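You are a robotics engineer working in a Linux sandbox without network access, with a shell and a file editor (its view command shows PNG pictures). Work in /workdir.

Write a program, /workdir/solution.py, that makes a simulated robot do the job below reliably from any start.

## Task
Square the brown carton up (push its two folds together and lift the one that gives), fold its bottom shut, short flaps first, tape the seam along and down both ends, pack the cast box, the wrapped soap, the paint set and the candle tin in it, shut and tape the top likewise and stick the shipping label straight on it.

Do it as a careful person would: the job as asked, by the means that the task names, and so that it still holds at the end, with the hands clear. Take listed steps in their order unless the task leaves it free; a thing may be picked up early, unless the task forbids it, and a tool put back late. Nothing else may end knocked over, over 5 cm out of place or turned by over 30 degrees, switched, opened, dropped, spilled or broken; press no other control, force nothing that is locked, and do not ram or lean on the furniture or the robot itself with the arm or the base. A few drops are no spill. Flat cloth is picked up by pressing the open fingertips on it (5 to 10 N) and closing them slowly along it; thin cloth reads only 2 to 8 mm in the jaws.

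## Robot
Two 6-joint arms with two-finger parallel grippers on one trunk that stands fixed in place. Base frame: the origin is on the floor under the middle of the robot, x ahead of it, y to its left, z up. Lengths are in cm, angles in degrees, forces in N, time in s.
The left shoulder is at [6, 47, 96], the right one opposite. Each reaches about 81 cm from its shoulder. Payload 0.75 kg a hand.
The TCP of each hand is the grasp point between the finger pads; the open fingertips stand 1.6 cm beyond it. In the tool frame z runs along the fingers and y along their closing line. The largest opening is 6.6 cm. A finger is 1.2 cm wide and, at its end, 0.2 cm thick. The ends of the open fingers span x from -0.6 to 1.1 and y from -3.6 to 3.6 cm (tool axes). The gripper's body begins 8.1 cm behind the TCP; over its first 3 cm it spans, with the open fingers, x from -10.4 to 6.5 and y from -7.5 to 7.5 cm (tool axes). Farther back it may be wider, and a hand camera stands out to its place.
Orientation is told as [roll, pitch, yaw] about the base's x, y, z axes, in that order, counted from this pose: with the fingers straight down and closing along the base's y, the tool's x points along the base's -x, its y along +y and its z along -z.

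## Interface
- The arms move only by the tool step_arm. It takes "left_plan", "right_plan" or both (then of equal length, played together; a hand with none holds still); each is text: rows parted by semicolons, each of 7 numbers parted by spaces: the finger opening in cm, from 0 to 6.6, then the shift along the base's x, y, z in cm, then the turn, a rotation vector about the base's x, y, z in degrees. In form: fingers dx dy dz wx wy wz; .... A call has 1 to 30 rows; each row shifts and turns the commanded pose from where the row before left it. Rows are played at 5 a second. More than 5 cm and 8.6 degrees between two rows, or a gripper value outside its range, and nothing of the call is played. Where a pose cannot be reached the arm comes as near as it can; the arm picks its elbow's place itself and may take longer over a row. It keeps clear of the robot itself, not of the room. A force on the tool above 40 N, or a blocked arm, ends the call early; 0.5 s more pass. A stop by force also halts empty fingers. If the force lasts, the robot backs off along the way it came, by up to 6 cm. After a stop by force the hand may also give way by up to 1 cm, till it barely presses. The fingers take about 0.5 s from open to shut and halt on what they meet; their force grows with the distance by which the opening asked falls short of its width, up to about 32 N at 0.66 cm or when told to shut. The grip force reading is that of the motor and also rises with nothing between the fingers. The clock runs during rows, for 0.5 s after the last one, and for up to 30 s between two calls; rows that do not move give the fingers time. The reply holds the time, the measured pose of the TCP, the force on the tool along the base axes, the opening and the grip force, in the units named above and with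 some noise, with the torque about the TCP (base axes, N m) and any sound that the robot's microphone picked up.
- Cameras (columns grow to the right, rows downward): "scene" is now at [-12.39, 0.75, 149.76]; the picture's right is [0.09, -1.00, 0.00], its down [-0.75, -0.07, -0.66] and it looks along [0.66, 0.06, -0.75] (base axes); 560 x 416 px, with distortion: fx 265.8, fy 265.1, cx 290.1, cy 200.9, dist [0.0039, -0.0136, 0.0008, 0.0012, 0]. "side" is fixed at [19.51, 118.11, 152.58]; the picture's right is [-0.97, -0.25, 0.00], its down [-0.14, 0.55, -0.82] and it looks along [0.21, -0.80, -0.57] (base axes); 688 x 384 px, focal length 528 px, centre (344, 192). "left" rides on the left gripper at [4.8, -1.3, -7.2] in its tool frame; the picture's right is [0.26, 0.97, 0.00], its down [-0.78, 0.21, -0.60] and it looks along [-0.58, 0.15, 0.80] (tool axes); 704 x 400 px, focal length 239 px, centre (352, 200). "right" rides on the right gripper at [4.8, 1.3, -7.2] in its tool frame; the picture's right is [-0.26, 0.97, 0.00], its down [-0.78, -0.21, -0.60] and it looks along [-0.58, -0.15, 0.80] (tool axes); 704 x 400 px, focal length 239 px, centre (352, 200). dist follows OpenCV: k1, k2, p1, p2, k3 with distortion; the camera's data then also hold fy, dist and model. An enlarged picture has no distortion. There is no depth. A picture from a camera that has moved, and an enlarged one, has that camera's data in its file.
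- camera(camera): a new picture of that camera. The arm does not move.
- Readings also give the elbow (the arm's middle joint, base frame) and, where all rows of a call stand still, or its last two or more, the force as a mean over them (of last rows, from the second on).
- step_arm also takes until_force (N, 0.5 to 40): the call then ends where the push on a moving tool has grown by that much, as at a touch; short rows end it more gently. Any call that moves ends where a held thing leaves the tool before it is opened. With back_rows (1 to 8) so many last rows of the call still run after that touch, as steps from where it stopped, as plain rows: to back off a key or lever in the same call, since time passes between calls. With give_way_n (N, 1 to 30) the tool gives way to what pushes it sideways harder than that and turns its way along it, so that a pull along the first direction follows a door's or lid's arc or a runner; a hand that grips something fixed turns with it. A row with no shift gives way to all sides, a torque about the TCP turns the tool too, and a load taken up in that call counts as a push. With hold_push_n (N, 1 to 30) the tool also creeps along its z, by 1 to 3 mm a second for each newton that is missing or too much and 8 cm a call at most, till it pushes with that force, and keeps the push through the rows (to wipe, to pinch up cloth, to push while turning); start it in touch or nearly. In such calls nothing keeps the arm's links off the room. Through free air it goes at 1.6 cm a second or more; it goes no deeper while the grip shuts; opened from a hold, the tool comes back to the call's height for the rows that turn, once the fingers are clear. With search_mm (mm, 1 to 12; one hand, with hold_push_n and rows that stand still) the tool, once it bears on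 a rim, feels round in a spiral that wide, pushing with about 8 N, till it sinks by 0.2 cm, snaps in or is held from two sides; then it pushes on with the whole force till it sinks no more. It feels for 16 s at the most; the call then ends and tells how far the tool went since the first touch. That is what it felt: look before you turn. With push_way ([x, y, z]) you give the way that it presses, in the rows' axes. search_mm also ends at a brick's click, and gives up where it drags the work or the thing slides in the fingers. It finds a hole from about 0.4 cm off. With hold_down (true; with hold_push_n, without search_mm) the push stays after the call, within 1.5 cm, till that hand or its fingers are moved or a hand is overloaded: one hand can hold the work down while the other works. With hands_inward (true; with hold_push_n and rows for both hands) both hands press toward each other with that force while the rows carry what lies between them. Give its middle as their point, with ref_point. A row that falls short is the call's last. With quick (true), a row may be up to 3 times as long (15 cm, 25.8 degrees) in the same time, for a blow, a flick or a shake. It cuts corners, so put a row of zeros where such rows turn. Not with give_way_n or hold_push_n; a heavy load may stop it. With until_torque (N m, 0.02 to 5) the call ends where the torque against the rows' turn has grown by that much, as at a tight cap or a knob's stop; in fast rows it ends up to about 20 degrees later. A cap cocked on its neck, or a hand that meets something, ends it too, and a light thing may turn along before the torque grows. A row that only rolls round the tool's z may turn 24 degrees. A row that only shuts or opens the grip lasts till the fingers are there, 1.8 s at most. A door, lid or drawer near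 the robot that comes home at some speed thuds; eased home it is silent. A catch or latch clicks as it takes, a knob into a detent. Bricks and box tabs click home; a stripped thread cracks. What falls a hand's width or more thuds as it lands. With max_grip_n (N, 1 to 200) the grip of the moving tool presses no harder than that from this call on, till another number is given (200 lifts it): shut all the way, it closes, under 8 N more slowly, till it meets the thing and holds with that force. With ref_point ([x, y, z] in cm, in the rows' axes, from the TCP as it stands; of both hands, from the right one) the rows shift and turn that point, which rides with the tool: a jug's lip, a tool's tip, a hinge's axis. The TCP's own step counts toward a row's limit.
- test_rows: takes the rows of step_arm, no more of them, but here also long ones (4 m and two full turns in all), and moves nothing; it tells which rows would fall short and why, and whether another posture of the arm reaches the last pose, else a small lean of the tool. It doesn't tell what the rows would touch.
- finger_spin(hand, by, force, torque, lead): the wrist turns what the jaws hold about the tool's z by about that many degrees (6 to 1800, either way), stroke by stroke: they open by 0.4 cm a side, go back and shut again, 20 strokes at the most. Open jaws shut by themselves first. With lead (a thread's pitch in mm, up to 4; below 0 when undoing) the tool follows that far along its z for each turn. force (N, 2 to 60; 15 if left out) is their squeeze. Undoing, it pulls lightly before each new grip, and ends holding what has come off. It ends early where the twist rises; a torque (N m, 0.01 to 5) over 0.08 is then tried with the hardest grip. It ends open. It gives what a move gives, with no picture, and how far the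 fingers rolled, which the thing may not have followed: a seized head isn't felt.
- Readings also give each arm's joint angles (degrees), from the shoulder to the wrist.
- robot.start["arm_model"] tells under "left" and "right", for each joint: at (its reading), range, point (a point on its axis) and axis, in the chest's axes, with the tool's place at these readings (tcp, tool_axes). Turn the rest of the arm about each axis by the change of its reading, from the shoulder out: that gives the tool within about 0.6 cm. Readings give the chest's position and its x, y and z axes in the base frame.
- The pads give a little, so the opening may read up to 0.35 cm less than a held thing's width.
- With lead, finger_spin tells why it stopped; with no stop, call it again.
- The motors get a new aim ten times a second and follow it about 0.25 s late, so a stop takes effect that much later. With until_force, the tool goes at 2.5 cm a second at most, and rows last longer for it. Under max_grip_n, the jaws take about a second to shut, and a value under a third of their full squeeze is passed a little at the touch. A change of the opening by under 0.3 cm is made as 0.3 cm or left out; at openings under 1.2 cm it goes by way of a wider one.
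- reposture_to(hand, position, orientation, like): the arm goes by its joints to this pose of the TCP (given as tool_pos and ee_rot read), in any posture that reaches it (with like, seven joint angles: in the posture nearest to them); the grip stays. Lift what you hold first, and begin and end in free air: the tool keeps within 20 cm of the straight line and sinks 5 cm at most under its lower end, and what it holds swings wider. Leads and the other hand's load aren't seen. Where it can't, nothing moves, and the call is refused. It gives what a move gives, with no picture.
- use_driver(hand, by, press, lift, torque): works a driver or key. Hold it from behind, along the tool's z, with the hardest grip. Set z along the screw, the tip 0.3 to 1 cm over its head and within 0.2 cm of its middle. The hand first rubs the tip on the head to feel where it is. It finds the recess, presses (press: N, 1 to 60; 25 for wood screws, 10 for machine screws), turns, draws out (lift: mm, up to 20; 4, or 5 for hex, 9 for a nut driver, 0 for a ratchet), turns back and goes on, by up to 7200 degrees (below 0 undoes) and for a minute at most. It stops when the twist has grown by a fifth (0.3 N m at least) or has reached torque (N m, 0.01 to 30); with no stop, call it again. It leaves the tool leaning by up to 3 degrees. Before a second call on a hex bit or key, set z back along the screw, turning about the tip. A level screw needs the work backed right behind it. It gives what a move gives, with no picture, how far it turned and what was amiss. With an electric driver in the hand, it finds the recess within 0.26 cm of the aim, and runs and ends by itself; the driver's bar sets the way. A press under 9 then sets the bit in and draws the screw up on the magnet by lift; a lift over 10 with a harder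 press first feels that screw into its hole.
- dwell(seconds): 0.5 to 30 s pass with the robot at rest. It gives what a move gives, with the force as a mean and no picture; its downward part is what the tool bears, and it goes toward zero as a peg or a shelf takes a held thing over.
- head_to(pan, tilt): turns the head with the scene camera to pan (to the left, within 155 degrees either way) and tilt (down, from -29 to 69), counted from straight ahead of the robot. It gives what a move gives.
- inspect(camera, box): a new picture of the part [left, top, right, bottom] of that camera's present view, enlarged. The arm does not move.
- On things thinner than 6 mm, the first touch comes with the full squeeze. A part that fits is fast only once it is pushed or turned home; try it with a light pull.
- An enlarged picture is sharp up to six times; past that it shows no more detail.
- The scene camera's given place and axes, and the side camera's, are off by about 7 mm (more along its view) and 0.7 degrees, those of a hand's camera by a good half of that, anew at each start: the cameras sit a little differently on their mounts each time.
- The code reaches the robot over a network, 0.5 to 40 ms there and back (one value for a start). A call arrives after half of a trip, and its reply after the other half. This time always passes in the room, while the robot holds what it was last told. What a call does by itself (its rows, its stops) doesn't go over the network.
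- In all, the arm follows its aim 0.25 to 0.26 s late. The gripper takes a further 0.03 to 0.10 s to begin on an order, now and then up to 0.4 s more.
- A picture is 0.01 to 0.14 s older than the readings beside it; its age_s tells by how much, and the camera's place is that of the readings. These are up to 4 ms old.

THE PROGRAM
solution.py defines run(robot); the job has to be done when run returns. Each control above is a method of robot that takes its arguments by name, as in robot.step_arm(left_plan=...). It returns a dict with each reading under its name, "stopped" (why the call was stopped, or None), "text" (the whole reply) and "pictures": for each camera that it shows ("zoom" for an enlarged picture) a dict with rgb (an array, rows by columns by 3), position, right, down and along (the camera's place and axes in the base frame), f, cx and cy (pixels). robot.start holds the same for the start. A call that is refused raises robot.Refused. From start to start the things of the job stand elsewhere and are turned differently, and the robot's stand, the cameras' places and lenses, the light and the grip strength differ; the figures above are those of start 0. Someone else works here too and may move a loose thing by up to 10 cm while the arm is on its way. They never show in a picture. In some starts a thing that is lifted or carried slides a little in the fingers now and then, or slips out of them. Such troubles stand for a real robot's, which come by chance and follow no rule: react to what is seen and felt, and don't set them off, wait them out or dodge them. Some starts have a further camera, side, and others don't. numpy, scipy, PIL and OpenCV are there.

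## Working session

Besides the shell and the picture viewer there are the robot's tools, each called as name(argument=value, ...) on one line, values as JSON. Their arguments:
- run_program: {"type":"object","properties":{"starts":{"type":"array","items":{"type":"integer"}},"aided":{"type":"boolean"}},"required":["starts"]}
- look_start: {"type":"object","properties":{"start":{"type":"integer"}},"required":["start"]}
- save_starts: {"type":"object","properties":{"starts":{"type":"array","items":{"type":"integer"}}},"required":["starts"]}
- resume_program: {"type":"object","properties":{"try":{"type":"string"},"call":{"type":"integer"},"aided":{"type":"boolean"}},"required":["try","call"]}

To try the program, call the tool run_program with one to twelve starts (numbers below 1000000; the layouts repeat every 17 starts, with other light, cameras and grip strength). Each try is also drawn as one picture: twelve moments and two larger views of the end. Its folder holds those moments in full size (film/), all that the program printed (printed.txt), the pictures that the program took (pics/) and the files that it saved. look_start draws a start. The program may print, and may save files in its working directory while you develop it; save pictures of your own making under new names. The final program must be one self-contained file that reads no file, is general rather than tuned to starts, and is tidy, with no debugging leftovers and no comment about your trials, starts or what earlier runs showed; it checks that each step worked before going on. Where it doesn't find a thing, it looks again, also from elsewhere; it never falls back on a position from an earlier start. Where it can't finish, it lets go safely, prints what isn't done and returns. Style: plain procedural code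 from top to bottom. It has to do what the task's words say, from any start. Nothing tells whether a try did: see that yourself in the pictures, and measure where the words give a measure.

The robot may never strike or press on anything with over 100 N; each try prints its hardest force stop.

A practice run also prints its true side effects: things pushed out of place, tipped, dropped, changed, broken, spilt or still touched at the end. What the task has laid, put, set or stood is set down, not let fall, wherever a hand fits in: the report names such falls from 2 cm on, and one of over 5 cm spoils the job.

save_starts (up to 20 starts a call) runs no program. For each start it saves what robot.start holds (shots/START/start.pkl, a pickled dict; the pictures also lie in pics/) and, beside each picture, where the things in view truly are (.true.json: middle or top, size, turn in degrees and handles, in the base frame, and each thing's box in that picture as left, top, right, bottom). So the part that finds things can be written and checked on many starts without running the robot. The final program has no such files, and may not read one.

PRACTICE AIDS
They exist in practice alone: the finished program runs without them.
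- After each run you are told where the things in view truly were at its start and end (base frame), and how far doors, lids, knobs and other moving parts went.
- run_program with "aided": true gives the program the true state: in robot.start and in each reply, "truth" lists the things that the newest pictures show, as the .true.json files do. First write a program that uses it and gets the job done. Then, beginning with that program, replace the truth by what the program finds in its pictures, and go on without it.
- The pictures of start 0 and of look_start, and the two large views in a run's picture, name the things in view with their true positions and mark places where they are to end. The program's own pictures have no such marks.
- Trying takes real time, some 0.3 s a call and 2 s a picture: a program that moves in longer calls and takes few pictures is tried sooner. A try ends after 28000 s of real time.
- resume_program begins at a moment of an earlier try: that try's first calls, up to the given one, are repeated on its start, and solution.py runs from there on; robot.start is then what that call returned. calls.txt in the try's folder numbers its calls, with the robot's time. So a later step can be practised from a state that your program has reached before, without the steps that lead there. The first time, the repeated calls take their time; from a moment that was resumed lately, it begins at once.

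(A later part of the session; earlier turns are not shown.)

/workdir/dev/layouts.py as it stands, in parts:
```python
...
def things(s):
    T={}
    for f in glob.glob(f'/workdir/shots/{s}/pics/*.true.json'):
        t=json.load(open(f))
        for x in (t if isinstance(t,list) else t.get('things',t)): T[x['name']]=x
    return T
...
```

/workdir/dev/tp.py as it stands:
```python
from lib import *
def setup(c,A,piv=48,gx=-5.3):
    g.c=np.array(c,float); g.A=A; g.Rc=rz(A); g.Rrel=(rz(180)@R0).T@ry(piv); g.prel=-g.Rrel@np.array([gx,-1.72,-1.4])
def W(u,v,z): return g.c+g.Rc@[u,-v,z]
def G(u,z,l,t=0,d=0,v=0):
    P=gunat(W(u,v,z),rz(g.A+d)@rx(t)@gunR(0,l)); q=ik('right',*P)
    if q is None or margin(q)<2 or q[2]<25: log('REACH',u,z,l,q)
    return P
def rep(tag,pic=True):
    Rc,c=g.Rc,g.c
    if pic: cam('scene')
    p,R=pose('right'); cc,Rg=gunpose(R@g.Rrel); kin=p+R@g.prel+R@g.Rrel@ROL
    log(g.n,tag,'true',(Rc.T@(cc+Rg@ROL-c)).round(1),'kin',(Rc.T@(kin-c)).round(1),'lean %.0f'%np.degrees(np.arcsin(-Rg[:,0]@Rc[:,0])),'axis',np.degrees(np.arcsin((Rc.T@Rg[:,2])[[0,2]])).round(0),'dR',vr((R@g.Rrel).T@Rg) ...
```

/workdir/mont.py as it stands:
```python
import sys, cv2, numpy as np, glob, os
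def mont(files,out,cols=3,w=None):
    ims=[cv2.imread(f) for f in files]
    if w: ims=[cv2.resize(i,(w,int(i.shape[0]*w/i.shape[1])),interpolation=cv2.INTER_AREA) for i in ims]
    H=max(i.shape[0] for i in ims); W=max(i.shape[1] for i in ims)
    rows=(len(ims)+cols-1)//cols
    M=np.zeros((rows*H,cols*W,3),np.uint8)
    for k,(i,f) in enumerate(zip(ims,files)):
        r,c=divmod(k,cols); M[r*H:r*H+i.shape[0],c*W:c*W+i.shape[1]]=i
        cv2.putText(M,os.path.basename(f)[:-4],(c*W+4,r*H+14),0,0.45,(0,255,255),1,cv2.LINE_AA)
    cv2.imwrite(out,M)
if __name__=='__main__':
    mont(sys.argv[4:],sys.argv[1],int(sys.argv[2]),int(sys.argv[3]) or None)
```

```bash
cd /workdir/runs; for r in 051 052 053 057 058 059; do echo "=========== $r"; cat ${r}_start11/solution.py; echo "--- log"; cat ${r}_start11/log.txt | cut -c1-200 | head -36; done
```

```text
=========== 051
import sys; sys.path.insert(0,'/workdir/dev')
from tp import *
def run(robot):
    init(robot,('050_start11',260))
    try: main()
    finally: save()
def main():
    c=np.array([38.68,-7.91,0]); A=223; setup(c,A)
    log(g.truth['brown carton left top flap'])
    RP=lean(A+180,90)
    swing('right',at(W(0,-7.65,99),RP),widths=dict(right=3.5)); swing('left',at(W(0,4,99),lean(A+90,60)),widths=dict(left=0))
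    go(right=at(W(0,-7.65,87.5),RP),cm=1); grip('right',0,2); st('g',['right'],1)
    RL=lean(A+90,60)
    def arc(t,r=5.5): return at(W(0,7.65+r*np.sin(np.radians(t)),83.75+r*np.cos(np.radians(t))),RL)
    go(left=at(W(0,4,89),RL),cm=1.5); cam('scene'); carton()
    t0=0
    for T in (40,80,100,120):
        push(left=[arc(t) for t in range(t0,T+1,10)],cm=0.8); t0=T; st('t%d'%T,['left']); carton()
    look('s',W(0,0,84),18)
    go(left=at(W(0,18,81),RL),cm=1); go(left=at(W(0,20,96),RL)); cam('scene'); carton()
    grip('right',3.5,2); by('right',[0,0,8]); go(right=([30,-38,102],None)); look('e',W(0,0,84),18); cframe()
    for n in ('cast box','wrapped soap','candle tin'):
        t=g.truth[n]; P=np.array(t['centre']); P[2]=t['foot_top_z'][1]; best=None
        for az in (t['yaw'],t['yaw']+180):
            R=lean(az,74,180); q=ik('left',*at(P,R)); log(n,az,q.round(0))
            if best is None or abs(q[5])<best[0]: best=abs(q[5]),R
        R=best[1]
        swing('left',at(P+[0,0,12],R),widths=dict(left=6.6)); cam('left',n[:4]+'H')
        go(left=at(P+[0,0,1.2],R),cm=1.5); cam('left',n[:4]+'H'); zoom('side',P,8,'H'); st('hov',['left']); by('left',[0,0,14])
--- log
{'name': 'brown carton left top flap', 'centre': [46.7, -0.2, 87.2], 'handles': [[46.7, -0.2, 90.2]], 'moves': 'turns', 'axis': [0.69, -0.72, 0.0], 'pivot': [46.7, -0.2, 83.4], 'now': -0.0, 'shut_open
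265 g        r tip [ 43.6 -13.9  87.4] err [-0.3 -0.4 -0.1] F [ 4.  2. 13.] w 0.24 rerr [-0.6  0.3  0.6] T [-0.36  0.23  0.11] q [42. 34. 72. -0. 74. -2.]
267          fbf=91 kbf=91 rbf=101 ftf=-1 ktf=1 ltf=-0 rtf=0 kw=90 lw=90 rw=90 | body ([43.8, -13.3, 79.0], -138.0, 90)
268 t40      l tip [31.4  0.5 88.5] err [0.3 0.2 0.5] F [  8. -11.   1.] w 0.0
268          fbf=91 kbf=91 rbf=101 ftf=-2 ktf=-41 ltf=-0 rtf=0 kw=90 lw=90 rw=90 | body ([43.6, -13.1, 79.0], -138.0, 90)
269 t80      l tip [29.7  1.9 85.5] err [-0.1  0.3  0.8] F [ 1. -2.  7.] w 0.0
269          fbf=91 kbf=91 rbf=101 ftf=-2 ktf=-78 ltf=-0 rtf=0 kw=90 lw=90 rw=90 | body ([43.6, -13.1, 79.0], -138.0, 90)
270 t100     l tip [29.6  2.  83.5] err [-0.2  0.3  0.7] F [-1. -2.  6.] w 0.0
270          fbf=91 kbf=91 rbf=101 ftf=-2 ktf=-98 ltf=-0 rtf=0 kw=90 lw=90 rw=90 | body ([43.6, -13.1, 79.0], -138.0, 90)
271 t120     l tip [29.9  1.6 81.4] err [-0.3  0.4  0.4] F [-5.  6.  6.] w 0.0
271          fbf=91 kbf=91 lbf=103 rbf=101 ftf=-2 ktf=-118 ltf=-0 rtf=0 kw=90 rw=90 | body ([43.6, -13.1, 79.0], -138.0, 90)
274 s        fbf=91 kbf=91 lbf=103 rbf=101 ftf=-2 ktf=-118 ltf=-0 rtf=0 kw=90 lw=90 rw=90 | body ([43.6, -13.1, 79.0], -138.0, 90)
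277          fbf=91 kbf=91 lbf=103 rbf=100 ftf=-2 ktf=-61 ltf=-0 rtf=0 kw=90 lw=90 rw=90 | body ([43.6, -13.1, 79.0], -138.0, 90)
282 e        kbf=91 rbf=100 ftf=-2 ktf=-61 ltf=-0 rtf=0 kw=90 lw=90 rw=90 | body ([43.6, -13.1, 79.0], -138.0, 90)
   frame [38.48 -7.41 79.  ] -138.0 90
cast box -107.0 [ 33.  11. 141.  35.  27.  75.]
cast box 73.0 [ 55.  18. 129. -18.  45. -38.]
287 hov      l tip [25.2 27.5 78.3] err [-0.3  0.3  0.1] F [ 2. -1.  3.] w 6.61
wrapped soap -97.0 [-10.  18. 130.  24.  40.  53.]
wrapped soap 83.0 [ 13.  17. 132. -28.  36. -60.]
294 hov      l tip [35.7 46.5 78.1] err [-0.   0.1  0.3] F [1. 0. 2.] w 6.61
candle tin 36.0 [ 27.  22. 119. -26.  35. -96.]
candle tin 216.0 [ 12.  31. 101.  14.  59.  40.]
300 hov      l tip [42.5 34.4 78.9] err [-0.4  0.1  0. ] F [2. 1. 2.] w 6.61
=========== 052
import sys; sys.path.insert(0,'/workdir/dev')
from tp import *
def run(robot):
    init(robot,('051_start11',282))
    try: main()
    finally: save()
def main():
    c=np.array([38.48,-7.41,0]); A=222; setup(c,A)
    cam('scene')
    for n,h,u,base in (('cast box','left',-3.2,75.3),('wrapped soap','left',3.2,75.3),('candle tin','left',3.2,77.9),('paint set','right',-3.0,78.3)):
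        t=g.truth[n]; P=np.array(t['centre']); P[2]=t['foot_top_z'][1]; Ht=P[2]-74; best=None; el=74 if h=='left' else 86
        for az in (t['yaw'],t['yaw']+180):
            R=lean(az,el,180); q=ik(h,*at(P,R))
            if best is None or abs(q[5])<best[0]: best=abs(q[5]),R
        R=best[1]; RD=lean(A+90,el,180); gz=Ht-1.8
        swing(h,at(P+[0,0,12],R),widths={h:6.6}); go(**{h:at(P+[0,0,1.2],R)},cm=2)
        go(**{h:at(P+[0,0,-1.8],R)},cm=0.5,until_force=14); st('dn',[h]); grip(h,0,2,max_grip_n=15)
        by(h,[0,0,22],cm=2.5); swing(h,at(W(0,0.5,96),RD)); cam(h,'H'); st('ov',[h],1)
        go(**{h:[at(W(0,0.5,base+gz+(4 if base<76 else 4.5 if h=='right' else 1.5)),RD),at(W(u,0.5,base+gz+(4 if base<76 else 4.5 if h=='right' else 1.5)),RD)]},cm=1.5)
        go(**{h:at(W(u,0.5,base+gz),RD)},cm=0.6); st('set',[h]); cam(h,'H'); thing(n); carton(); zoom('scene',W(0,0,82),16)
        grip(h,min(6.6,g.r[h+'_width']+1.2),2,max_grip_n=200); by(h,[0,0,4],cm=1); go(**{h:at(W(0,0.5,98),RD)},cm=2); cam(h); thing(n); carton()
        if n=='candle tin': go(left=([30,28,104],None))
    go(right=([30,-30,104],None)); look('e',W(0,0,84),18); cframe()
--- log
   ! 286 stopped in row 5 (left hand): the force on the tool changed by as much as was as 
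286 dn       l tip [25.5 27.4 77.3] err [0. 0. 0.] F [ 0. -1.  4.] w 6.58
290 ov       l tip [38.  -6.8 95.2] err [-0.1  0.2 -0.8] F [-4.  5. -0.] w 0.0 rerr [1.1 1.1 0.1] T [-0.07 -0.07  0.  ] q [  60.   57.   16.   -3.   93. -168.]
292 set      l tip [40.6 -5.  77.6] err [ 0.1 -0.1  1.1] F [ 1. -3.  4.] w 0.0
293 cast box ([24.8, 27.5, 75.5], -108.0, 0, None, [74.0, 77.0], 'age 0.0')
293          fbf=91 kbf=91 lbf=103 rbf=100 ftf=-2 ktf=-79 ltf=-1 kw=90 lw=90 | body ([43.7, -13.0, 79.0], -138.0, 90)
   ?? no ik left [37.69 -6.53 99.47]
   ! 297  ['left hand out of reach, approached as far as the arm can: row 8 (row 8: the arm is stretched; short by 0.8 cm and 0.0 degrees)']
298 cast box ([24.8, 27.5, 75.5], -108.0, 0, None, [74.0, 77.0], 'age 0.0')
298          lbf=102 rbf=100 ftf=-1 ktf=-61 ltf=-2 rtf=0 kw=90 lw=90 rw=90 | body ([43.7, -13.0, 79.0], -138.0, 90)
302 dn       l tip [35.7 46.4 74.8] err [-0. -0. -0.] F [-3. -0.  3.] w 6.61
307 ov       l tip [38.1 -6.7 95.2] err [-0.   0.3 -0.8] F [-0.  3. -1.] w 5.18 rerr [1.6 0.6 0.7] T [-0.13 -0.03 -0.03] q [  60.   59.   13.   -4.   95. -168.]
309 set      l tip [35.6 -9.  76.5] err [-0.2  0.2  0.4] F [-1.  2.  7.] w 5.18
310 wrapped soap ([35.8, -9.1, 77.0], -49.0, 3, None, [75.6, 78.5], 'age 0.0')
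310          fbf=91 kbf=91 lbf=102 rbf=98 ftf=-1 ktf=-86 rtf=0 kw=90 rw=90 | body ([43.7, -13.0, 79.0], -138.0, 90)
   ?? no ik left [37.46 -6.74 97.6 ]
   ?? no ik left [37.69 -6.53 99.47]
   ! 314  ['left hand out of reach, approached as far as the arm can: row 9 (row 9: the arm is stretched; short by 1.9 cm and 0.0 degrees)']
315 wrapped soap ([36.1, -8.7, 76.8], -49.0, 26, None, [74.4, 79.1], 'age 0.0')
315          kbf=91 rbf=98 ftf=-1 ktf=-61 ltf=-2 rtf=0 kw=90 lw=90 rw=90 | body ([43.7, -13.0, 79.0], -138.0, 90)
319 dn       l tip [43.1 34.2 75.9] err [ 0.2 -0.1  0. ] F [-3.  1.  2.] w 6.37
   ! 323  ['left hand out of reach, approached as far as the arm can: row 21 (row 21: the arm is stretched; short by 1.0 cm and 5.0 degrees)']
324 ov       l tip [42.  -1.6 95. ] err [ 3.9  5.1 -0.9] F [ 2. -3. -2.] w 5.35 rerr [ 0.5  9.8 33.5] T [ 0.14  0.14 -0.01] q [  54.   58.   14.   -1.  100. -140.]
326 set      l tip [35.7 -9.3 80.1] err [-0.  -0.2  0.3] F [-5. 12.  2.] w 5.35
327 candle tin ([35.8, -9.4, 80.0], 130.0, 5, None, [78.0, 82.1], 'age 0.0')
327          fbf=91 kbf=91 lbf=101 rbf=96 ftf=-1 ktf=-61 rtf=0 kw=90 rw=90 | body ([43.7, -13.0, 79.0], -138.0, 90)
   ?? no ik left [37.39 -6.81 97.58]
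   ?? no ik left [37.69 -6.53 99.47]
   ! 331  ['left hand out of reach, approached as far as the arm can: row 7 (row 7: the arm is stretched; short by 2.1 cm and 0.0 degrees)']
332 candle tin ([39.9, -5.7, 77.9], 137.0, 45, None, [74.5, 81.2], 'age 0.0')
332          kbf=91 rbf=97 ftf=-1 ktf=-61 ltf=-1 rtf=0 kw=90 lw=90 rw=90 | body ([43.7, -13.0, 79.0], -138.0, 90)
   ! 333  ['left hand out of reach, approached as far as the arm can: row 8 (row 8: joint 6 at its end (1 is at the shoulder); short by 1.0 cm and 1.0 degrees)']
   ! 335  ["right hand out of reach, approached as far as the arm can: row 6 (row 6: the arm would meet the robot's body; short by 1.4 cm and 0.0 degrees)"]
   ! 336  ["right hand out of reach, approached as far as the arm can: row 1 (row 1: the arm would meet the robot's body; short by 0.4 cm and 0.0 degrees)"]
336 dn       r tip [ 23.4 -31.3  79.7] err [-0.1 -0.1  4.3] F [2. 0. 3.] w 6.61
340 ov       r tip [38.  -7.1 95.3] err [-0.1 -0.1 -0.7] F [-6. -8. -2.] w 0.0 rerr [-0.6  1.  -0.3] T [ 0.13 -0.06  0.01] q [ 53.  34.  57.  -4.  91. -79.]
=========== 053
import sys; sys.path.insert(0,'/workdir/dev')
from tp import *
def run(robot):
    init(robot,('052_start11',352))
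    try: main()
    finally: save()
def main():
    c=np.array([37.78,-8.01,0]); A=222; setup(c,A); c1=np.array([35.5,-3,0]); A1=157
    swing('left',([30,30,104],lean(-20,80)),widths=dict(left=0))
    swing('right',at(W(0,-7.65,99),lean(A+180,90)),widths=dict(right=3.5))
    go(right=at(W(0,-7.65,86.5),lean(A+180,90)),cm=1); grip('right',0,2); S=[]
    for t in np.linspace(0.05,1,20):
        setup(c+(c1-c)*t,A+(A1-A)*t); S.append(at(W(0,-7.65,86.6),lean(g.A+180,90)))
    push(right=S,cm=1,deg=4); grip('right',3.5,2); by('right',[0,0,12]); cam('scene'); carton()
    c,yaw=cframe(); c[2]=0; A=yaw%180; h=83.4
    if A<100: c,A=c1,A1
    setup(c,A); IN=np.array([0.25,3.5,1.6])
    RR=lean(A-90,76); RL=lambda r:lean(A+180,48,r)
    def arc(t,r=5.0): return 11.1-r*np.sin(np.radians(t)),h+r*np.cos(np.radians(t))+0.3
    def both(t): u,z=arc(t); return dict(left=at(W(u,-4.6,z),RL(-30),IN),right=at(W(-u-0.8,0,z),RR))
    swing('right',at(W(-14,0,96),RR),widths=dict(right=0)); swing('left',at(W(16,-4.6,98),RL(-30),IN),widths=dict(left=6.6))
    go(**both(-45),cm=1.5); st('pre',full=True); look('a',W(0,0,88),20)
    S=[both(t) for t in range(-40,96,10)]+[both(97)]; push(**{k:[s[k] for s in S] for k in H},cm=0.8); st('f'); look('b',W(0,0,88),20)
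    u,z=arc(97)
    for v,r in ((-2.5,-37),(0.3,-45)):
        push(left=at(W(u,v,z),RL(r),IN),cm=0.7); st('v',['left']); carton()
    look('c',W(0,0,88),20)
    RS=lean(A-90,45)
    def larc(t,r=6.):
        s,k=np.sin(np.radians(t)),np.cos(np.radians(t)); o=0.2+0.85*abs(np.sin(np.radians(t-45)))
        return 7.65-r*s+o*k,h+0.35+r*k+o*s
    def side(t,u=-5): v,z=larc(t); return at(W(u,-v,z),RS)
    push(right=at(W(-7,0,h+10),RR),cm=1.5); cam('scene'); carton('rel')
    go(right=[at(W(-7,-10,h+10),RS),side(20)],widths=dict(right=6.6)); push(right=[side(35),side(50)],cm=0.7); cam('scene'); carton('side')
    P,R=g.cmd['left']; push(left=[(P+g.Rc@[4,0,2],R),(P+g.Rc@[10,0,7],R)],cm=1); look('d',W(0,0,88),20)
    push(right=[side(t,-5+(t-50)/11) for t in range(60,106,9)],cm=0.7); st('105',['right']); cam('scene'); carton()
    w=3.2; RH=lean(A+180,55)
    go(left=[at(W(14,8,h+11),RH),at(W(7.5,19,h+8),RH),at(W(7.5,19,h+1.5),RH)],widths=dict(left=w))
    def hold(t):
        r=np.interp(t,[-40,-10],[7.2,6]); s,k=np.sin(np.radians(t)),np.cos(np.radians(t)); o=np.interp(t,[-70,0,45,110],[1,0.8,0.2,1])
        return at(W(7.5,7.65-r*s+o*k+w/2*np.interp(t,[0,40],[1,-1]),h+0.35+r*k+o*s),RH)
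    t0=-80
    for T in (-40,0,50,80,110):
        push(left=[hold(t) for t in range(t0+10,T+1,10)],cm=0.8); t0=T; st('t%d'%T,['left']); cam('scene'); carton()
    go(right=at(W(0,-8,h+8),RS),cm=1); look('e',W(0,0,88),20); cframe()
--- log
361          fbf=91 lbf=95 ftf=0 ktf=-61 ltf=-1 rtf=0 kw=90 lw=90 rw=90 | body ([32.3, -10.4, 79.0], 155.0, 90)
   frame [35.53 -3.47 79.  ] 155.0 90
364 pre      l tip [20.2 -4.5 88.5] err [-0.   0.3  0.1] F [ 0. -1.  2.] w 6.61 rerr [ 0.2 -0.2  0. ] T [ 0.09 -0.04  0.15] q [ 88.  28.  92. -50.  51. 123.]
364 pre      r tip [ 49.2 -10.2  87.2] err [-0.3 -0.2 -0. ] F [2. 1. 3.] w 0.0 rerr [-0.   0.7  0.1] T [-0.1   0.09  0.03] q [ 38.  39.  66.   8.  64. -30.]
367 a        lbf=95 rbf=95 ftf=0 ktf=-61 ltf=-1 rtf=0 kw=90 lw=90 rw=90 | body ([32.3, -10.4, 79.0], 155.0, 90)
368 f        l tip [27.9 -8.2 84.6] err [-0.1  0.1  0.3] F [-0. -0.  6.] w 6.54
368 f        r tip [41.8 -6.6 84.1] err [-0.  -0.2  1. ] F [ 2.  1. 12.] w 0.0
370 b        fbf=91 lbf=95 rbf=94 ftf=1 ltf=82 rtf=102 kw=90 lw=90 rw=90 | body ([32.2, -10.4, 79.0], 154.0, 90)
371 v        l tip [28.3 -6.6 84.4] err [-0.8 -0.2 -0.1] F [ -3. -10.   0.] w 6.58
371          fbf=91 lbf=95 rbf=93 ftf=5 ltf=84 rtf=109 kw=90 lw=90 rw=90 | body ([32.2, -10.1, 79.0], 154.0, 90)
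372 v        l tip [29.9 -4.  84.7] err [-0.8 -0.4 -0.1] F [ -2. -11.   0.] w 6.61
372          fbf=91 lbf=95 rbf=93 ftf=7 ltf=88 rtf=107 kw=90 lw=90 rw=90 | body ([33.0, -7.6, 79.0], 145.0, 90)
374 c        fbf=91 lbf=95 rbf=93 ftf=7 ltf=88 rtf=107 kw=90 lw=90 rw=90 | body ([33.0, -7.6, 79.0], 145.0, 90)
376 rel      fbf=91 kbf=90 rbf=93 ftf=7 ktf=-61 ltf=70 rtf=107 kw=90 lw=90 rw=90 | body ([33.7, -7.1, 79.0], 147.0, 90)
379 side     fbf=90 lbf=95 rbf=92 ftf=6 ltf=68 rtf=107 kw=90 lw=90 rw=90 | body ([34.3, -6.7, 79.0], 149.0, 90)
382 d        fbf=90 lbf=95 rbf=91 ftf=2 ltf=47 rtf=62 kw=90 lw=90 rw=90 | body ([33.3, -5.6, 79.0], 150.0, 90)
383 105      r tip [34.4 -5.2 84.1] err [-0.4 -0.2  1. ] F [1. 0. 1.] w 6.61
384          fbf=90 lbf=95 rbf=91 ftf=2 ltf=47 rtf=62 kw=90 lw=90 rw=90 | body ([34.3, -5.2, 79.0], 153.0, 90)
386 t-40     l tip [35.  13.  88.8] err [0.1 0.  0.2] F [ 2.  1. -5.] w 3.22
387          fbf=90 lbf=95 rbf=90 ftf=2 ktf=-32 ltf=47 rtf=62 kw=90 rw=90 | body ([37.2, -6.3, 79.0], 160.0, 90)
388 t0       l tip [33.2  9.  90. ] err [0.3 0.2 0.2] F [-1.  9. -0.] w 3.25
389          fbf=90 lbf=95 rbf=90 ftf=2 ktf=4 ltf=47 rtf=62 kw=90 rw=90 | body ([37.2, -6.2, 79.0], 161.0, 90)
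   ! 390 stopped in row 8 (left hand): the force on the tool passed its limit at 40 N (th 
390 t50      l tip [34.1  8.3 89.7] err [0. 0. 0.] F [ 4. -2. -0.] w 3.78
391          fbf=90 lbf=95 rbf=90 ftf=2 ktf=4 ltf=47 rtf=62 kw=90 rw=90 | body ([37.6, -6.7, 79.0], 160.0, 90)
   ! 392 stopped in row 7 (left hand): the force on the tool passed its limit at 40 N (th 
392 t80      l tip [34.9  8.  89.1] err [0. 0. 0.] F [ 3. -2.  2.] w 3.71
393          fbf=90 lbf=95 rbf=90 ftf=2 ktf=4 ltf=47 rtf=62 kw=90 lw=90 rw=90 | body ([38.0, -7.0, 79.0], 160.0, 90)
   ! 394 stopped in row 8 (left hand): the force on the tool passed its limit at 40 N (th 
394 t110     l tip [35.6  7.7 87.9] err [0. 0. 0.] F [ 2. -3.  0.] w 3.67
395          fbf=90 lbf=95 rbf=90 ftf=2 ktf=4 ltf=47 rtf=62 kw=90 lw=90 rw=90 | body ([38.2, -7.1, 79.0], 161.0, 90)
398 e        fbf=90 kbf=90 lbf=95 rbf=90 ftf=1 ktf=-0 ltf=47 rtf=62 kw=90 lw=90 rw=90 | body ([38.2, -7.4, 79.0], 161.0, 90)
   frame [40.69 -0.17 79.  ] 161.0 90
=========== 057
import sys; sys.path.insert(0,'/workdir/dev')
from tp import *
def run(robot):
    init(robot,('053_start11',361))
    try: main()
    finally: save()
def main():
    c=np.array([35.53,-3.47,0]); A=155; h=83.4
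    setup(c,A)
    RR=lean(A-90,82,180); RL=lean(A+90,76)
    def arc(t,r=5.0): return 11.1-r*np.sin(np.radians(t)),h+r*np.cos(np.radians(t))+0.3
    def both(t): u,z=arc(t); return dict(left=at(W(u+1.5,1,z),rv(g.Rc[:,1]*12)@RL),right=at(W(-u-0.8,0,z),RR))
    swing('right',at(W(-14,0,96),RR),widths=dict(right=0)); swing('left',at(W(16,1,98),RL),widths=dict(left=0))
    go(**both(-45),cm=1.5)
    S=[both(t) for t in range(-40,96,10)]+[both(108)]; push(**{k:[s[k] for s in S] for k in H},cm=0.8); st('f'); cam('scene'); carton()
    push(left=at(W(9,1,96),RL),right=at(W(-8,0,96),RR),cm=1.5); cam('scene'); carton('rel')
    RS=lean(A-90,25); RB=lean(A+90,32)
    swing('right',at(W(-3,-16,98),RS),widths=dict(right=6.6)); go(left=at(W(0,-5.5,92),RB))
    for z in (81,79.7,78.9):
        push(left=at(W(0,-5.5,z),RB),cm=0.7); st('z',['left']); carton()
        if z<79: look('b',W(0,0,86),16)
    push(left=at(W(0,-7.6,78.9),RB),cm=0.7); cam('scene'); carton()
    def larc(t,r=6.):
        s,k=np.sin(np.radians(t)),np.cos(np.radians(t)); o=0.2+0.85*abs(np.sin(np.radians(t-25)))
        return 7.65-r*s+o*k,h+0.35+r*k+o*s
    def side(t,u=0): v,z=larc(t); return at(W(u,-v,z),lean(A-90,np.interp(t,[40,70],[25,45])))
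    go(right=side(-25)); push(right=[side(t) for t in range(-20,41,10)],cm=0.7); st('side'); look('c',W(0,0,86),16)
    push(left=[at(W(0,-5.5,80.5),RB),at(W(0,-2,84),RB),at(W(0,2,87),RB),at(W(0,8,95),RB)],cm=1); look('d',W(0,0,86),16)
    push(right=[side(t) for t in range(50,106,11)],cm=0.7); st('105',['right']); cam('scene'); carton()
    w=3.2; RH=lean(A+180,55)
    go(left=[at(W(7.5,19,h+10),lean(A+150,60)),at(W(7.5,19,h+1.5),RH)],widths=dict(left=w))
    def hold(t):
        r=np.interp(t,[-40,-10],[7.2,6]); s,k=np.sin(np.radians(t)),np.cos(np.radians(t)); o=np.interp(t,[-70,0,45,110],[1,0.8,0.2,1])
        return at(W(7.5,7.65-r*s+o*k+w/2*np.interp(t,[0,40],[1,-1]),h+0.35+r*k+o*s),RH)
    t0=-80
    for T in (-40,0,50,80,110):
        r=push(left=[hold(t) for t in range(t0+10,T+1,10)],cm=0.8); t0=T; st('t%d'%T,['left']); cam('scene'); carton()
        if r['stopped']: return
    go(right=at(W(0,-8,h+8),lean(A-90,45)),cm=1); look('e',W(0,0,88),20); cframe()
--- log
365 f        l tip [28.8  0.6 82.6] err [-0.1 -0.1  0.5] F [ 2. -4.  5.] w 0.0
365 f        r tip [41.6 -6.7 82.6] err [-0.4 -0.2  0.4] F [-0.  0.  7.] w 0.0
366          lbf=95 rbf=94 ftf=0 ktf=-61 ltf=104 rtf=104 kw=90 lw=90 rw=90 | body ([31.6, -10.1, 79.0], 154.0, 90)
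368 rel      lbf=95 rbf=93 ftf=0 ktf=-61 ltf=52 rtf=52 kw=90 lw=90 rw=90 | body ([31.6, -10.1, 79.0], 154.0, 90)
373 z        l tip [32.8 -8.2 81.3] err [-0.4  0.3  0.3] F [-4.  5.  6.] w 0.0
373          fbf=91 kbf=90 lbf=95 rbf=93 ftf=0 ltf=78 rtf=77 kw=90 lw=90 | body ([31.6, -10.1, 79.0], 154.0, 90)
374 z        l tip [32.9 -8.2 80.1] err [-0.3  0.3  0.4] F [-4.  7.  6.] w 0.0
374          fbf=91 kbf=90 lbf=95 rbf=93 ftf=0 ltf=86 rtf=86 kw=90 lw=90 | body ([31.6, -10.1, 79.0], 154.0, 90)
375 z        l tip [33.  -8.3 79.8] err [-0.3  0.2  0.9] F [-4.  6.  8.] w 0.0
375          fbf=91 kbf=90 lbf=95 rbf=93 ftf=0 ltf=90 rtf=90 kw=90 lw=90 | body ([31.6, -10.1, 79.0], 154.0, 90)
378 b        fbf=91 kbf=90 lbf=95 rbf=93 ftf=0 ltf=90 rtf=90 kw=90 lw=90 | body ([31.6, -10.1, 79.0], 154.0, 90)
380          fbf=91 kbf=90 lbf=95 rbf=92 ftf=0 ltf=91 rtf=92 kw=90 lw=90 | body ([31.0, -11.5, 79.0], 154.0, 90)
382 side     l tip [ 32.5 -10.1  79.6] err [0.2 0.3 0.7] F [-2.  6.  6.] w 0.0
382 side     r tip [33.7 -7.3 88.4] err [-0.  -0.1 -0.2] F [ -7. -11.   4.] w 6.61
384 c        fbf=90 kbf=90 lbf=95 rbf=92 ftf=48 ltf=91 rtf=92 kw=90 lw=90 | body ([31.2, -11.5, 79.0], 154.0, 90)
387 d        fbf=90 lbf=95 ftf=18 ktf=-61 ltf=82 rtf=80 kw=90 lw=90 rw=90 | body ([33.0, -7.2, 79.0], 155.0, 90)
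388 105      r tip [34.8 -4.9 83.5] err [-0.1  0.1  0.3] F [-0. -2.  7.] w 6.61
389          fbf=90 kbf=90 lbf=95 rbf=91 ftf=18 ktf=-60 ltf=82 rtf=80 lw=90 | body ([33.7, -4.5, 79.0], 152.0, 90)
391 t-40     l tip [34.7 13.1 89.2] err [-0.2  0.1  0.5] F [ 1.  3. -4.] w 3.22
392          fbf=90 lbf=95 rbf=90 ftf=18 ktf=-29 ltf=82 rtf=80 kw=90 rw=90 | body ([36.7, -5.9, 79.0], 161.0, 90)
393 t0       l tip [32.9  9.1 90.3] err [-0.1  0.3  0.5] F [-2.  8.  0.] w 3.22
394          fbf=90 lbf=95 rbf=90 ftf=18 ktf=6 ltf=82 rtf=80 kw=90 rw=90 | body ([36.7, -5.7, 79.0], 162.0, 90)
   ! 395 stopped in row 11 (left hand): the force on the tool passed its limit at 40 N (t 
395 t50      l tip [33.1  6.2 90.3] err [0. 0. 0.] F [2. 0. 1.] w 3.71
396          fbf=90 lbf=95 rbf=90 ftf=16 ktf=17 ltf=80 rtf=80 kw=90 rw=90 | body ([38.3, -6.6, 79.0], 167.0, 89)
=========== 058
import sys; sys.path.insert(0,'/workdir/dev')
from tp import *
def run(robot):
    init(robot)
    try: main()
    finally: save()
def main():
    t=g.truth['shipping label']; C=np.array(t['centre']); az=t['yaw']+90; d=rz(az)@[1,0,0]; E=C-5.7*d
    zoom('scene',C,12,'a'); zoom('side',C,12,'a')
    R=lean(az,22,90); O=np.array([0.25,0,1.6])
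    go(right=([30,-30,104],None)); swing('left',at(E-4*d+[0,0,12],R),widths=dict(left=3.5))
    go(left=at(E-3*d+[0,0,0.3],R),cm=1.5); cam('left','Z')
    go(left=at(E+1.5*d+[0,0,0.1],R),cm=0.7); st('in',['left'],1); zoom('side',E,8,'b'); zoom('scene',E,8,'b')
    grip('left',0,2); st('g',['left']); thing('shipping label')
    by('left',-2*d+[0,0,1],cm=0.5); cam('scene'); thing('shipping label'); thing('label feeder'); st('p',['left'])
    by('left',-8*d+[0,0,3],cm=0.7); zoom('side',E,12,'c'); thing('shipping label'); thing('label feeder'); st('p',['left'])
    by('left',-3*d+[0,0,12],cm=1.5); zoom('side',E+[-8,0,12],14,'d'); thing('shipping label'); cam('left','Z')
    R2=lean(-10,42,90)
    go(left=at([32,6,95],R2)); zoom('side',[34,6,90],14,'e'); thing('shipping label'); zoom('scene',[34,6,90],14,'e'); st('h',['left'],1)
--- log
  7 in       l tip [51.2 28.4 81.5] err [-0.   0.1 -0.1] F [-4.  3.  4.] w 3.5 rerr [-0.  -0.5  0. ] T [ 0.05 -0.16  0.13] q [  44.   37.  116. -106.   58.   63.]
 10 g        l tip [51.4 28.4 82.3] err [0.2 0.1 0.6] F [-16.   6.  18.] w 0.21
 10 shipping label ([55.2, 29.6, 81.9], -72.0, 0, None, [81.5, 82.3], 'age 0.0')
 12 shipping label ([52.9, 28.7, 82.6], -72.0, 26, None, [81.1, 84.2], 'age 0.0')
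 12 label feeder ([57.6, 30.3, 77.7], -72.0, 0, None, [74.0, 81.5], 'age 0.0')
 12 p        l tip [49.3 27.6 82.4] err [-0.  -0.  -0.2] F [ 3. -4. -4.] w 0.0
 14 shipping label ([45.0, 25.9, 82.7], -72.0, 35, None, [79.6, 85.7], 'age 0.0')
 14 label feeder ([57.6, 30.3, 77.7], -72.0, 0, None, [74.0, 81.5], 'age 0.0')
 14 p        l tip [41.8 25.1 85.5] err [ 0.1 -0.1 -0.1] F [ 2. -3. -4.] w 0.03
 16 shipping label ([42.1, 24.3, 94.5], -73.0, 37, None, [91.3, 97.7], 'age 0.0')
 19 shipping label ([33.7, 4.7, 91.1], -100.0, 54, None, [86.4, 95.7], 'age 0.0')
 20 h        l tip [31.9  6.2 94.8] err [-0.1  0.2 -0.2] F [-1.  6.  1.] w 0.03 rerr [ 0.4 -0.1  0.9] T [ 0.1  -0.09  0.09] q [ 75.  15. 103. -57.  55.   8.]
=========== 059
import sys; sys.path.insert(0,'/workdir/dev')
from tp import *
def run(robot):
    init(robot,('058_start11',20))
    try: main()
    finally: save()
def main():
    az=-86; d=rz(az)@[1,0,0]; F=np.array([46.3,-11,75.3]); R=lean(az,42,90); L=9.9
    def P(a): return at(F-d*L*np.cos(np.radians(a))+[0,0,L*np.sin(np.radians(a))],R)
    go(left=(P(54)[0]+[0,0,4],R)); Z=F-5*d
    def lk(t): zoom('side',Z,9,t); zoom('scene',Z,9,t); thing('shipping label'); st(t,['left'])
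    go(left=P(54),cm=1); lk('a')
    push(left=[P(a) for a in (45,35,25)],cm=0.7); lk('b')
    push(left=[P(a) for a in (18,12)],cm=0.7); lk('c')
    RR=lean(60,60); swing('right',at(F-2*d+[0,0,8],RR),widths=dict(right=3)); go(right=at(F-2*d+[0,0,1],RR)); push(right=at(F-2*d+[0,0,-0.8],RR),cm=0.4); st('pr',['right']); thing('shipping label')
    push(left=(g.cmd['left'][0]+[0,0,0.4],R),widths=dict(left=1.5)); call('dwell',seconds=0.5); by('left',-4*d,cm=0.5); lk('d')
    by('left',-3*d+[0,0,10]); by('right',[0,0,10],cm=1.5); go(right=([30,-30,104],None),left=([30,25,104],None)); lk('e')
--- log
 26 shipping label ([44.8, -7.2, 80.6], -177.0, 52, None, [76.2, 85.1], 'age 0.0')
 26 a        l tip [45.6 -5.1 83.1] err [-0.3  0.1 -0.2] F [ 2. -1.  2.] w 0.03
   ! 27  ['left hand out of reach, approached as far as the arm can: row 5 (row 5: joint 6 at its end (1 is at the shoulder); short by 0.9 cm and 1.0 degrees)']
 29 shipping label ([44.8, -6.2, 79.4], -177.0, 46, None, [75.3, 83.5], 'age 0.0')
 29 b        l tip [45.6 -3.7 81.5] err [-0.1 -1.7  2. ] F [ 6. -6. -2.] w 0.03
   ! 30  ['left hand out of reach, approached as far as the arm can: row 2 (row 2: joint 6 at its end (1 is at the shoulder); short by 0.7 cm and 0.0 degrees)']
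 32 shipping label ([45.0, -6.1, 79.4], -177.0, 45, None, [75.3, 83.5], 'age 0.0')
 32 c        l tip [45.7 -3.5 81.5] err [ 0.1 -2.2  4.1] F [-0. -0. -1.] w 0.03
 35 pr       r tip [46.4 -8.7 75.4] err [0.2 0.3 0.9] F [-6. -6. 11.] w 3.01
 35 shipping label ([45.1, -5.4, 79.2], -179.0, 71, None, [75.0, 83.3], 'age 0.0')
   ! 38  ['left hand out of reach, approached as far as the arm can: row 4 (row 4: joint 6 at its end (1 is at the shoulder); short by 0.7 cm and 1.0 degrees)']
 40 shipping label ([45.0, -3.3, 75.3], -178.0, 2, None, [75.0, 75.5], 'age 0.0')
 40 d        l tip [46.1 -2.5 82.7] err [ 0.7 -5.2  5. ] F [ 3. -3. -4.] w 1.5
 45 shipping label ([45.0, -3.3, 75.3], -179.0, 0, None, [75.2, 75.4], 'age 0.0')
 45 e        l tip [ 30.5  23.4 105. ] err [ 0.2 -0.4  2.1] F [ 4. -2.  1.] w 1.5
```

```bash
cd /workdir; python3 - <<'E'
import json,pickle
t=json.load(open('shots/11/pics/000_scene.true.json')) if False else None
import glob
print(glob.glob('shots/11/pics/*'))
from dev.layouts import things
for n,x in things(11).items(): print({k:v for k,v in x.items() if k!='box'})
S=pickle.load(open('shots/11/start.pkl','rb'))
print([k for k in S]); print({k:v for k,v in S['pictures']['scene'].items() if k!='rgb'})
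E
python3 dev/layouts.py
```

```text
['shots/11/pics/000_scene.png', 'shots/11/pics/000_left.json', 'shots/11/pics/000_left.png', 'shots/11/pics/000_side.true.json', 'shots/11/pics/000_scene.json', 'shots/11/pics/000_scene.true.json', 'shots/11/pics/000_right.true.json', 'shots/11/pics/000_right.png', 'shots/11/pics/000_left.true.json', 'shots/11/pics/000_side.json', 'shots/11/pics/000_right.json', 'shots/11/pics/000_side.png']
{'name': 'brown carton', 'centre': [36.7, 6.3, 74.2], 'size': [22.0, 9.6, 0.4], 'yaw': -86.0, 'tilt': 0, 'foot_top_z': [74.0, 74.3]}
{'name': 'cast box', 'centre': [25.5, 25.1, 75.5], 'size': [8.4, 5.4, 3.0], 'yaw': -113.0, 'tilt': 0, 'foot_top_z': [74.0, 77.0]}
{'name': 'brown carton inside', 'top': [32.5, 6.0, 81.8], 'size': [20.8, 13.8], 'yaw': -86.0}
{'name': 'wrapped soap', 'centre': [35.7, 46.4, 75.3], 'size': [7.8, 5.2, 2.6], 'yaw': -97.0, 'tilt': 0, 'foot_top_z': [74.0, 76.6]}
{'name': 'paint set', 'centre': [23.5, -31.2, 75.6], 'size': [9.2, 3.4, 3.2], 'yaw': -77.0, 'tilt': 0, 'foot_top_z': [74.0, 77.2]}
{'name': 'candle tin', 'centre': [42.9, 34.3, 75.8], 'size': [5.4, 5.4, 3.7], 'yaw': 36.0, 'tilt': 0, 'foot_top_z': [74.0, 77.7]}
{'name': 'shipping label', 'centre': [55.2, 29.6, 81.5], 'size': [7.6, 11.4, 0.0], 'yaw': -72.0, 'tilt': 0, 'foot_top_z': [81.4, 81.6]}
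{'name': 'brown carton back bottom flap', 'centre': [29.2, -9.3, 75.1], 'handles': [[26.5, -13.1, 75.1]], 'moves': 'turns', 'axis': [0.08, -1.0, 0.0], 'pivot': [33.0, -9.0, 75.1], 'now': 0.0, 'shut_open': [90.0, 0.0]}
{'name': 'brown carton front bottom flap', 'centre': [28.1, 5.6, 74.2], 'handles': [[24.8, 9.0, 74.2]], 'moves': 'turns', 'axis': [-0.08, 1.0, 0.0], 'pivot': [31.9, 5.9, 74.2], 'now': 0.0, 'shut_open': [90.0, 0.0]}
{'name': 'brown carton left bottom flap', 'centre': [28.2, 9.2, 74.8], 'handles': [[25.4, 6.6, 74.9]], 'moves': 'turns', 'axis': [0.08, -1.0, 0.03], 'pivot': [32.0, 9.5, 74.8], 'now': 0.0, 'shut_open': [90.0, 0.0]}
{'name': 'brown carton back wall', 'centre': [37.8, -8.6, 75.1], 'moves': 'turns', 'axis': [-1.0, -0.08, 0.0], 'pivot': [38.7, -19.6, 74.9], 'now': 178.0, 'shut_open': [90.0, 0.0]}
{'name': 'brown carton left wall', 'centre': [36.4, 9.8, 74.8], 'moves': 'turns', 'axis': [-1.0, -0.08, 0.0], 'pivot': [37.0, 2.3, 74.9], 'now': 2.0, 'shut_open': [90.0, 0.0]}
{'name': 'brown carton right bottom flap', 'centre': [29.9, -12.8, 74.4], 'handles': [[26.7, -10.6, 74.4]], 'moves': 'turns', 'axis': [-0.08, 1.0, -0.03], 'pivot': [33.7, -12.5, 74.4], 'now': -0.0, 'shut_open': [90.0, 0.0]}
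{'name': 'brown carton right wall', 'centre': [38.1, -12.2, 74.4], 'moves': 'turns', 'axis': [-1.0, -0.08, 0.0], 'pivot': [37.5, -4.7, 74.3], 'now': 2.0, 'shut_open': [90.0, 0.0]}
{'name': 'label feeder', 'centre': [57.6, 30.4, 77.7], 'size': [12.0, 11.8, 7.5], 'yaw': -72.0, 'tilt': 0, 'foot_top_z': [74.0, 81.5]}
{'name': 'brown carton left top flap', 'centre': [44.6, 10.5, 74.8], 'handles': [[47.6, 10.7, 74.8]], 'moves': 'turns', 'axis': [-0.08, 1.0, -0.03], 'pivot': [40.8, 10.2, 74.8], 'now': 0.0, 'shut_open': [90.0, 0.0]}
['stopped', 'text', 'clock', 'left_tool_pos', 'left_ee_rot', 'left_force', 'left_torque', 'left_width', 'left_gripper_force', 'left_joint angles', 'left_elbow', 'right_tool_pos', 'right_ee_rot', 'right_force', 'right_torque', 'right_width', 'right_gripper_force', 'right_joint angles', 'right_elbow', 'chest position', 'chest axes', 'head pan, tilt', 'pictures', 'arm_model']
{'position': array([-13.13,   0.96, 148.84]), 'right': array([ 0.1255, -0.9921,  0.    ]), 'down': array([-0.8168, -0.1033, -0.5676]), 'along': array([ 0.5631,  0.0712, -0.8233]), 'f': 281.4, 'cx': 290.1, 'cy': 200.9, 'fy': 280.8, 'dist': array([ 0.0039, -0.0136,  0.0008,  0.0012,  0.    ]), 'model': 'radial', 'age_s': 0.039}
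```

View /workdir/v/a.png

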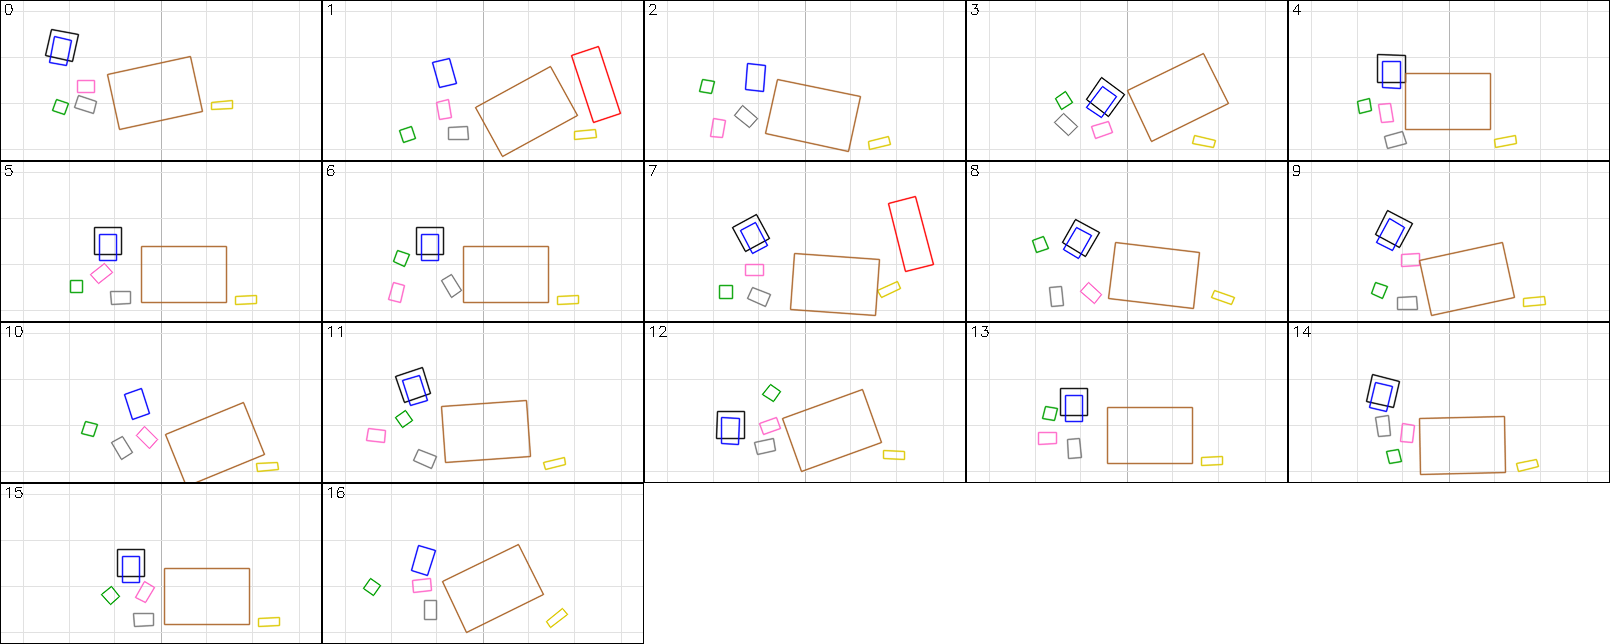

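```bash
cd /workdir; ls runs/061_start104/my runs/061_start3/my | head -80; cat runs/061_start104/solution.py; python3 mont.py v/a.png 3 560 shots/{3,4,6,10,12,15,104,114,1}/pics/000_scene.png
```

```text
runs/061_start104/my:
003_sceneZ35.pkl
003_sceneZ35.png
005_sceneZ50.pkl
005_sceneZ50.png
006_sceneZc.pkl
006_sceneZc.png
007_sceneZl.pkl
007_sceneZl.png
008_sceneZr.pkl
008_sceneZr.png
009_side.pkl
009_side.png
011_sceneZtl.pkl
011_sceneZtl.png
012_sideZsl.pkl
012_sideZsl.png
013_sceneZtr.pkl
013_sceneZtr.png
014_sideZsr.pkl
014_sideZsr.png
016_sceneZtl.pkl
016_sceneZtl.png
017_sideZsl.pkl
017_sideZsl.png
018_sceneZtr.pkl
018_sceneZtr.png
019_sideZsr.pkl
019_sideZsr.png
021_sceneZtl.pkl
021_sceneZtl.png
022_sideZsl.pkl
022_sideZsl.png
023_sceneZtr.pkl
023_sceneZtr.png
024_sideZsr.pkl
024_sideZsr.png
026_sceneZtl.pkl
026_sceneZtl.png
027_sideZsl.pkl
027_sideZsl.png
028_sceneZtr.pkl
028_sceneZtr.png
029_sideZsr.pkl
029_sideZsr.png
033_scene.pkl
033_scene.png
035_scene.pkl
035_scene.png
037_scene.pkl
037_scene.png

runs/061_start3/my:
003_sceneZ35.pkl
003_sceneZ35.png
005_sceneZ50.pkl
005_sceneZ50.png
006_sceneZc.pkl
006_sceneZc.png
007_sceneZl.pkl
007_sceneZl.png
008_sceneZr.pkl
008_sceneZr.png
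009_side.pkl
009_side.png
011_sceneZtl.pkl
011_sceneZtl.png
012_sideZsl.pkl
012_sideZsl.png
013_sceneZtr.pkl
013_sceneZtr.png
014_sideZsr.pkl
014_sideZsr.png
016_sceneZtl.pkl
016_sceneZtl.png
017_sideZsl.pkl
017_sideZsl.png
018_sceneZtr.pkl
018_sceneZtr.png
019_sideZsr.pkl
import sys; sys.path.insert(0,'/workdir/dev')
from tp import *
def run(robot):
    init(robot)
    try: main()
    finally: save()
def main():
    side='side' in robot_pics()
    go(left=([22,38,108],lean(0,90)),right=([22,-38,108],lean(0,90)),widths=dict(left=0,right=0))
    for tl in (35,50):
        r=call('head_to',pan=0,tilt=tl); log(list(r.get('pictures',{})))
        cam('scene','Z%d'%tl)
    zoom('scene',[42,0,75],24,'c'); zoom('scene',[40,30,75],20,'l'); zoom('scene',[38,-38,75],20,'r')
    if side: cam('side')
    for P,el,az in (([36,0,86],60,-113),([46,12,88],45,-90),([30,8,95],76,-113),([32,20,86],89,-90)):
        Q=[P[0],-P[1]-6,P[2]]
        go(left=at(np.add(P,[0,3,0]),lean(az,el)),right=at(Q,lean(az+180,el)))
        for h in H:
            zoom('scene',tip(h),5,'t'+h[0])
            if side: zoom('side',tip(h),5,'s'+h[0])
    c,a,Rc=frame0(); P=c+Rc@[0,-7,1.3]
    go(left=([22,38,108],lean(0,90)),right=at(P+[0,0,8],lean(a,90)),widths=dict(right=6.6)); go(right=at(P+[0,0,1],lean(a,90)))
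    push(right=at(P-[0,0,0.8],lean(a,90)),cm=0.4); st('pr',['right']); cam('scene'); carton()
    by('right',[4,-4,0],cm=0.7); st('pr',['right']); cam('scene'); carton()
    push(right=(None,lean(a-20,90)),deg=3); cam('scene'); carton(); by('right',[0,0,10])
def robot_pics(): return g.robot.start['pictures']
```

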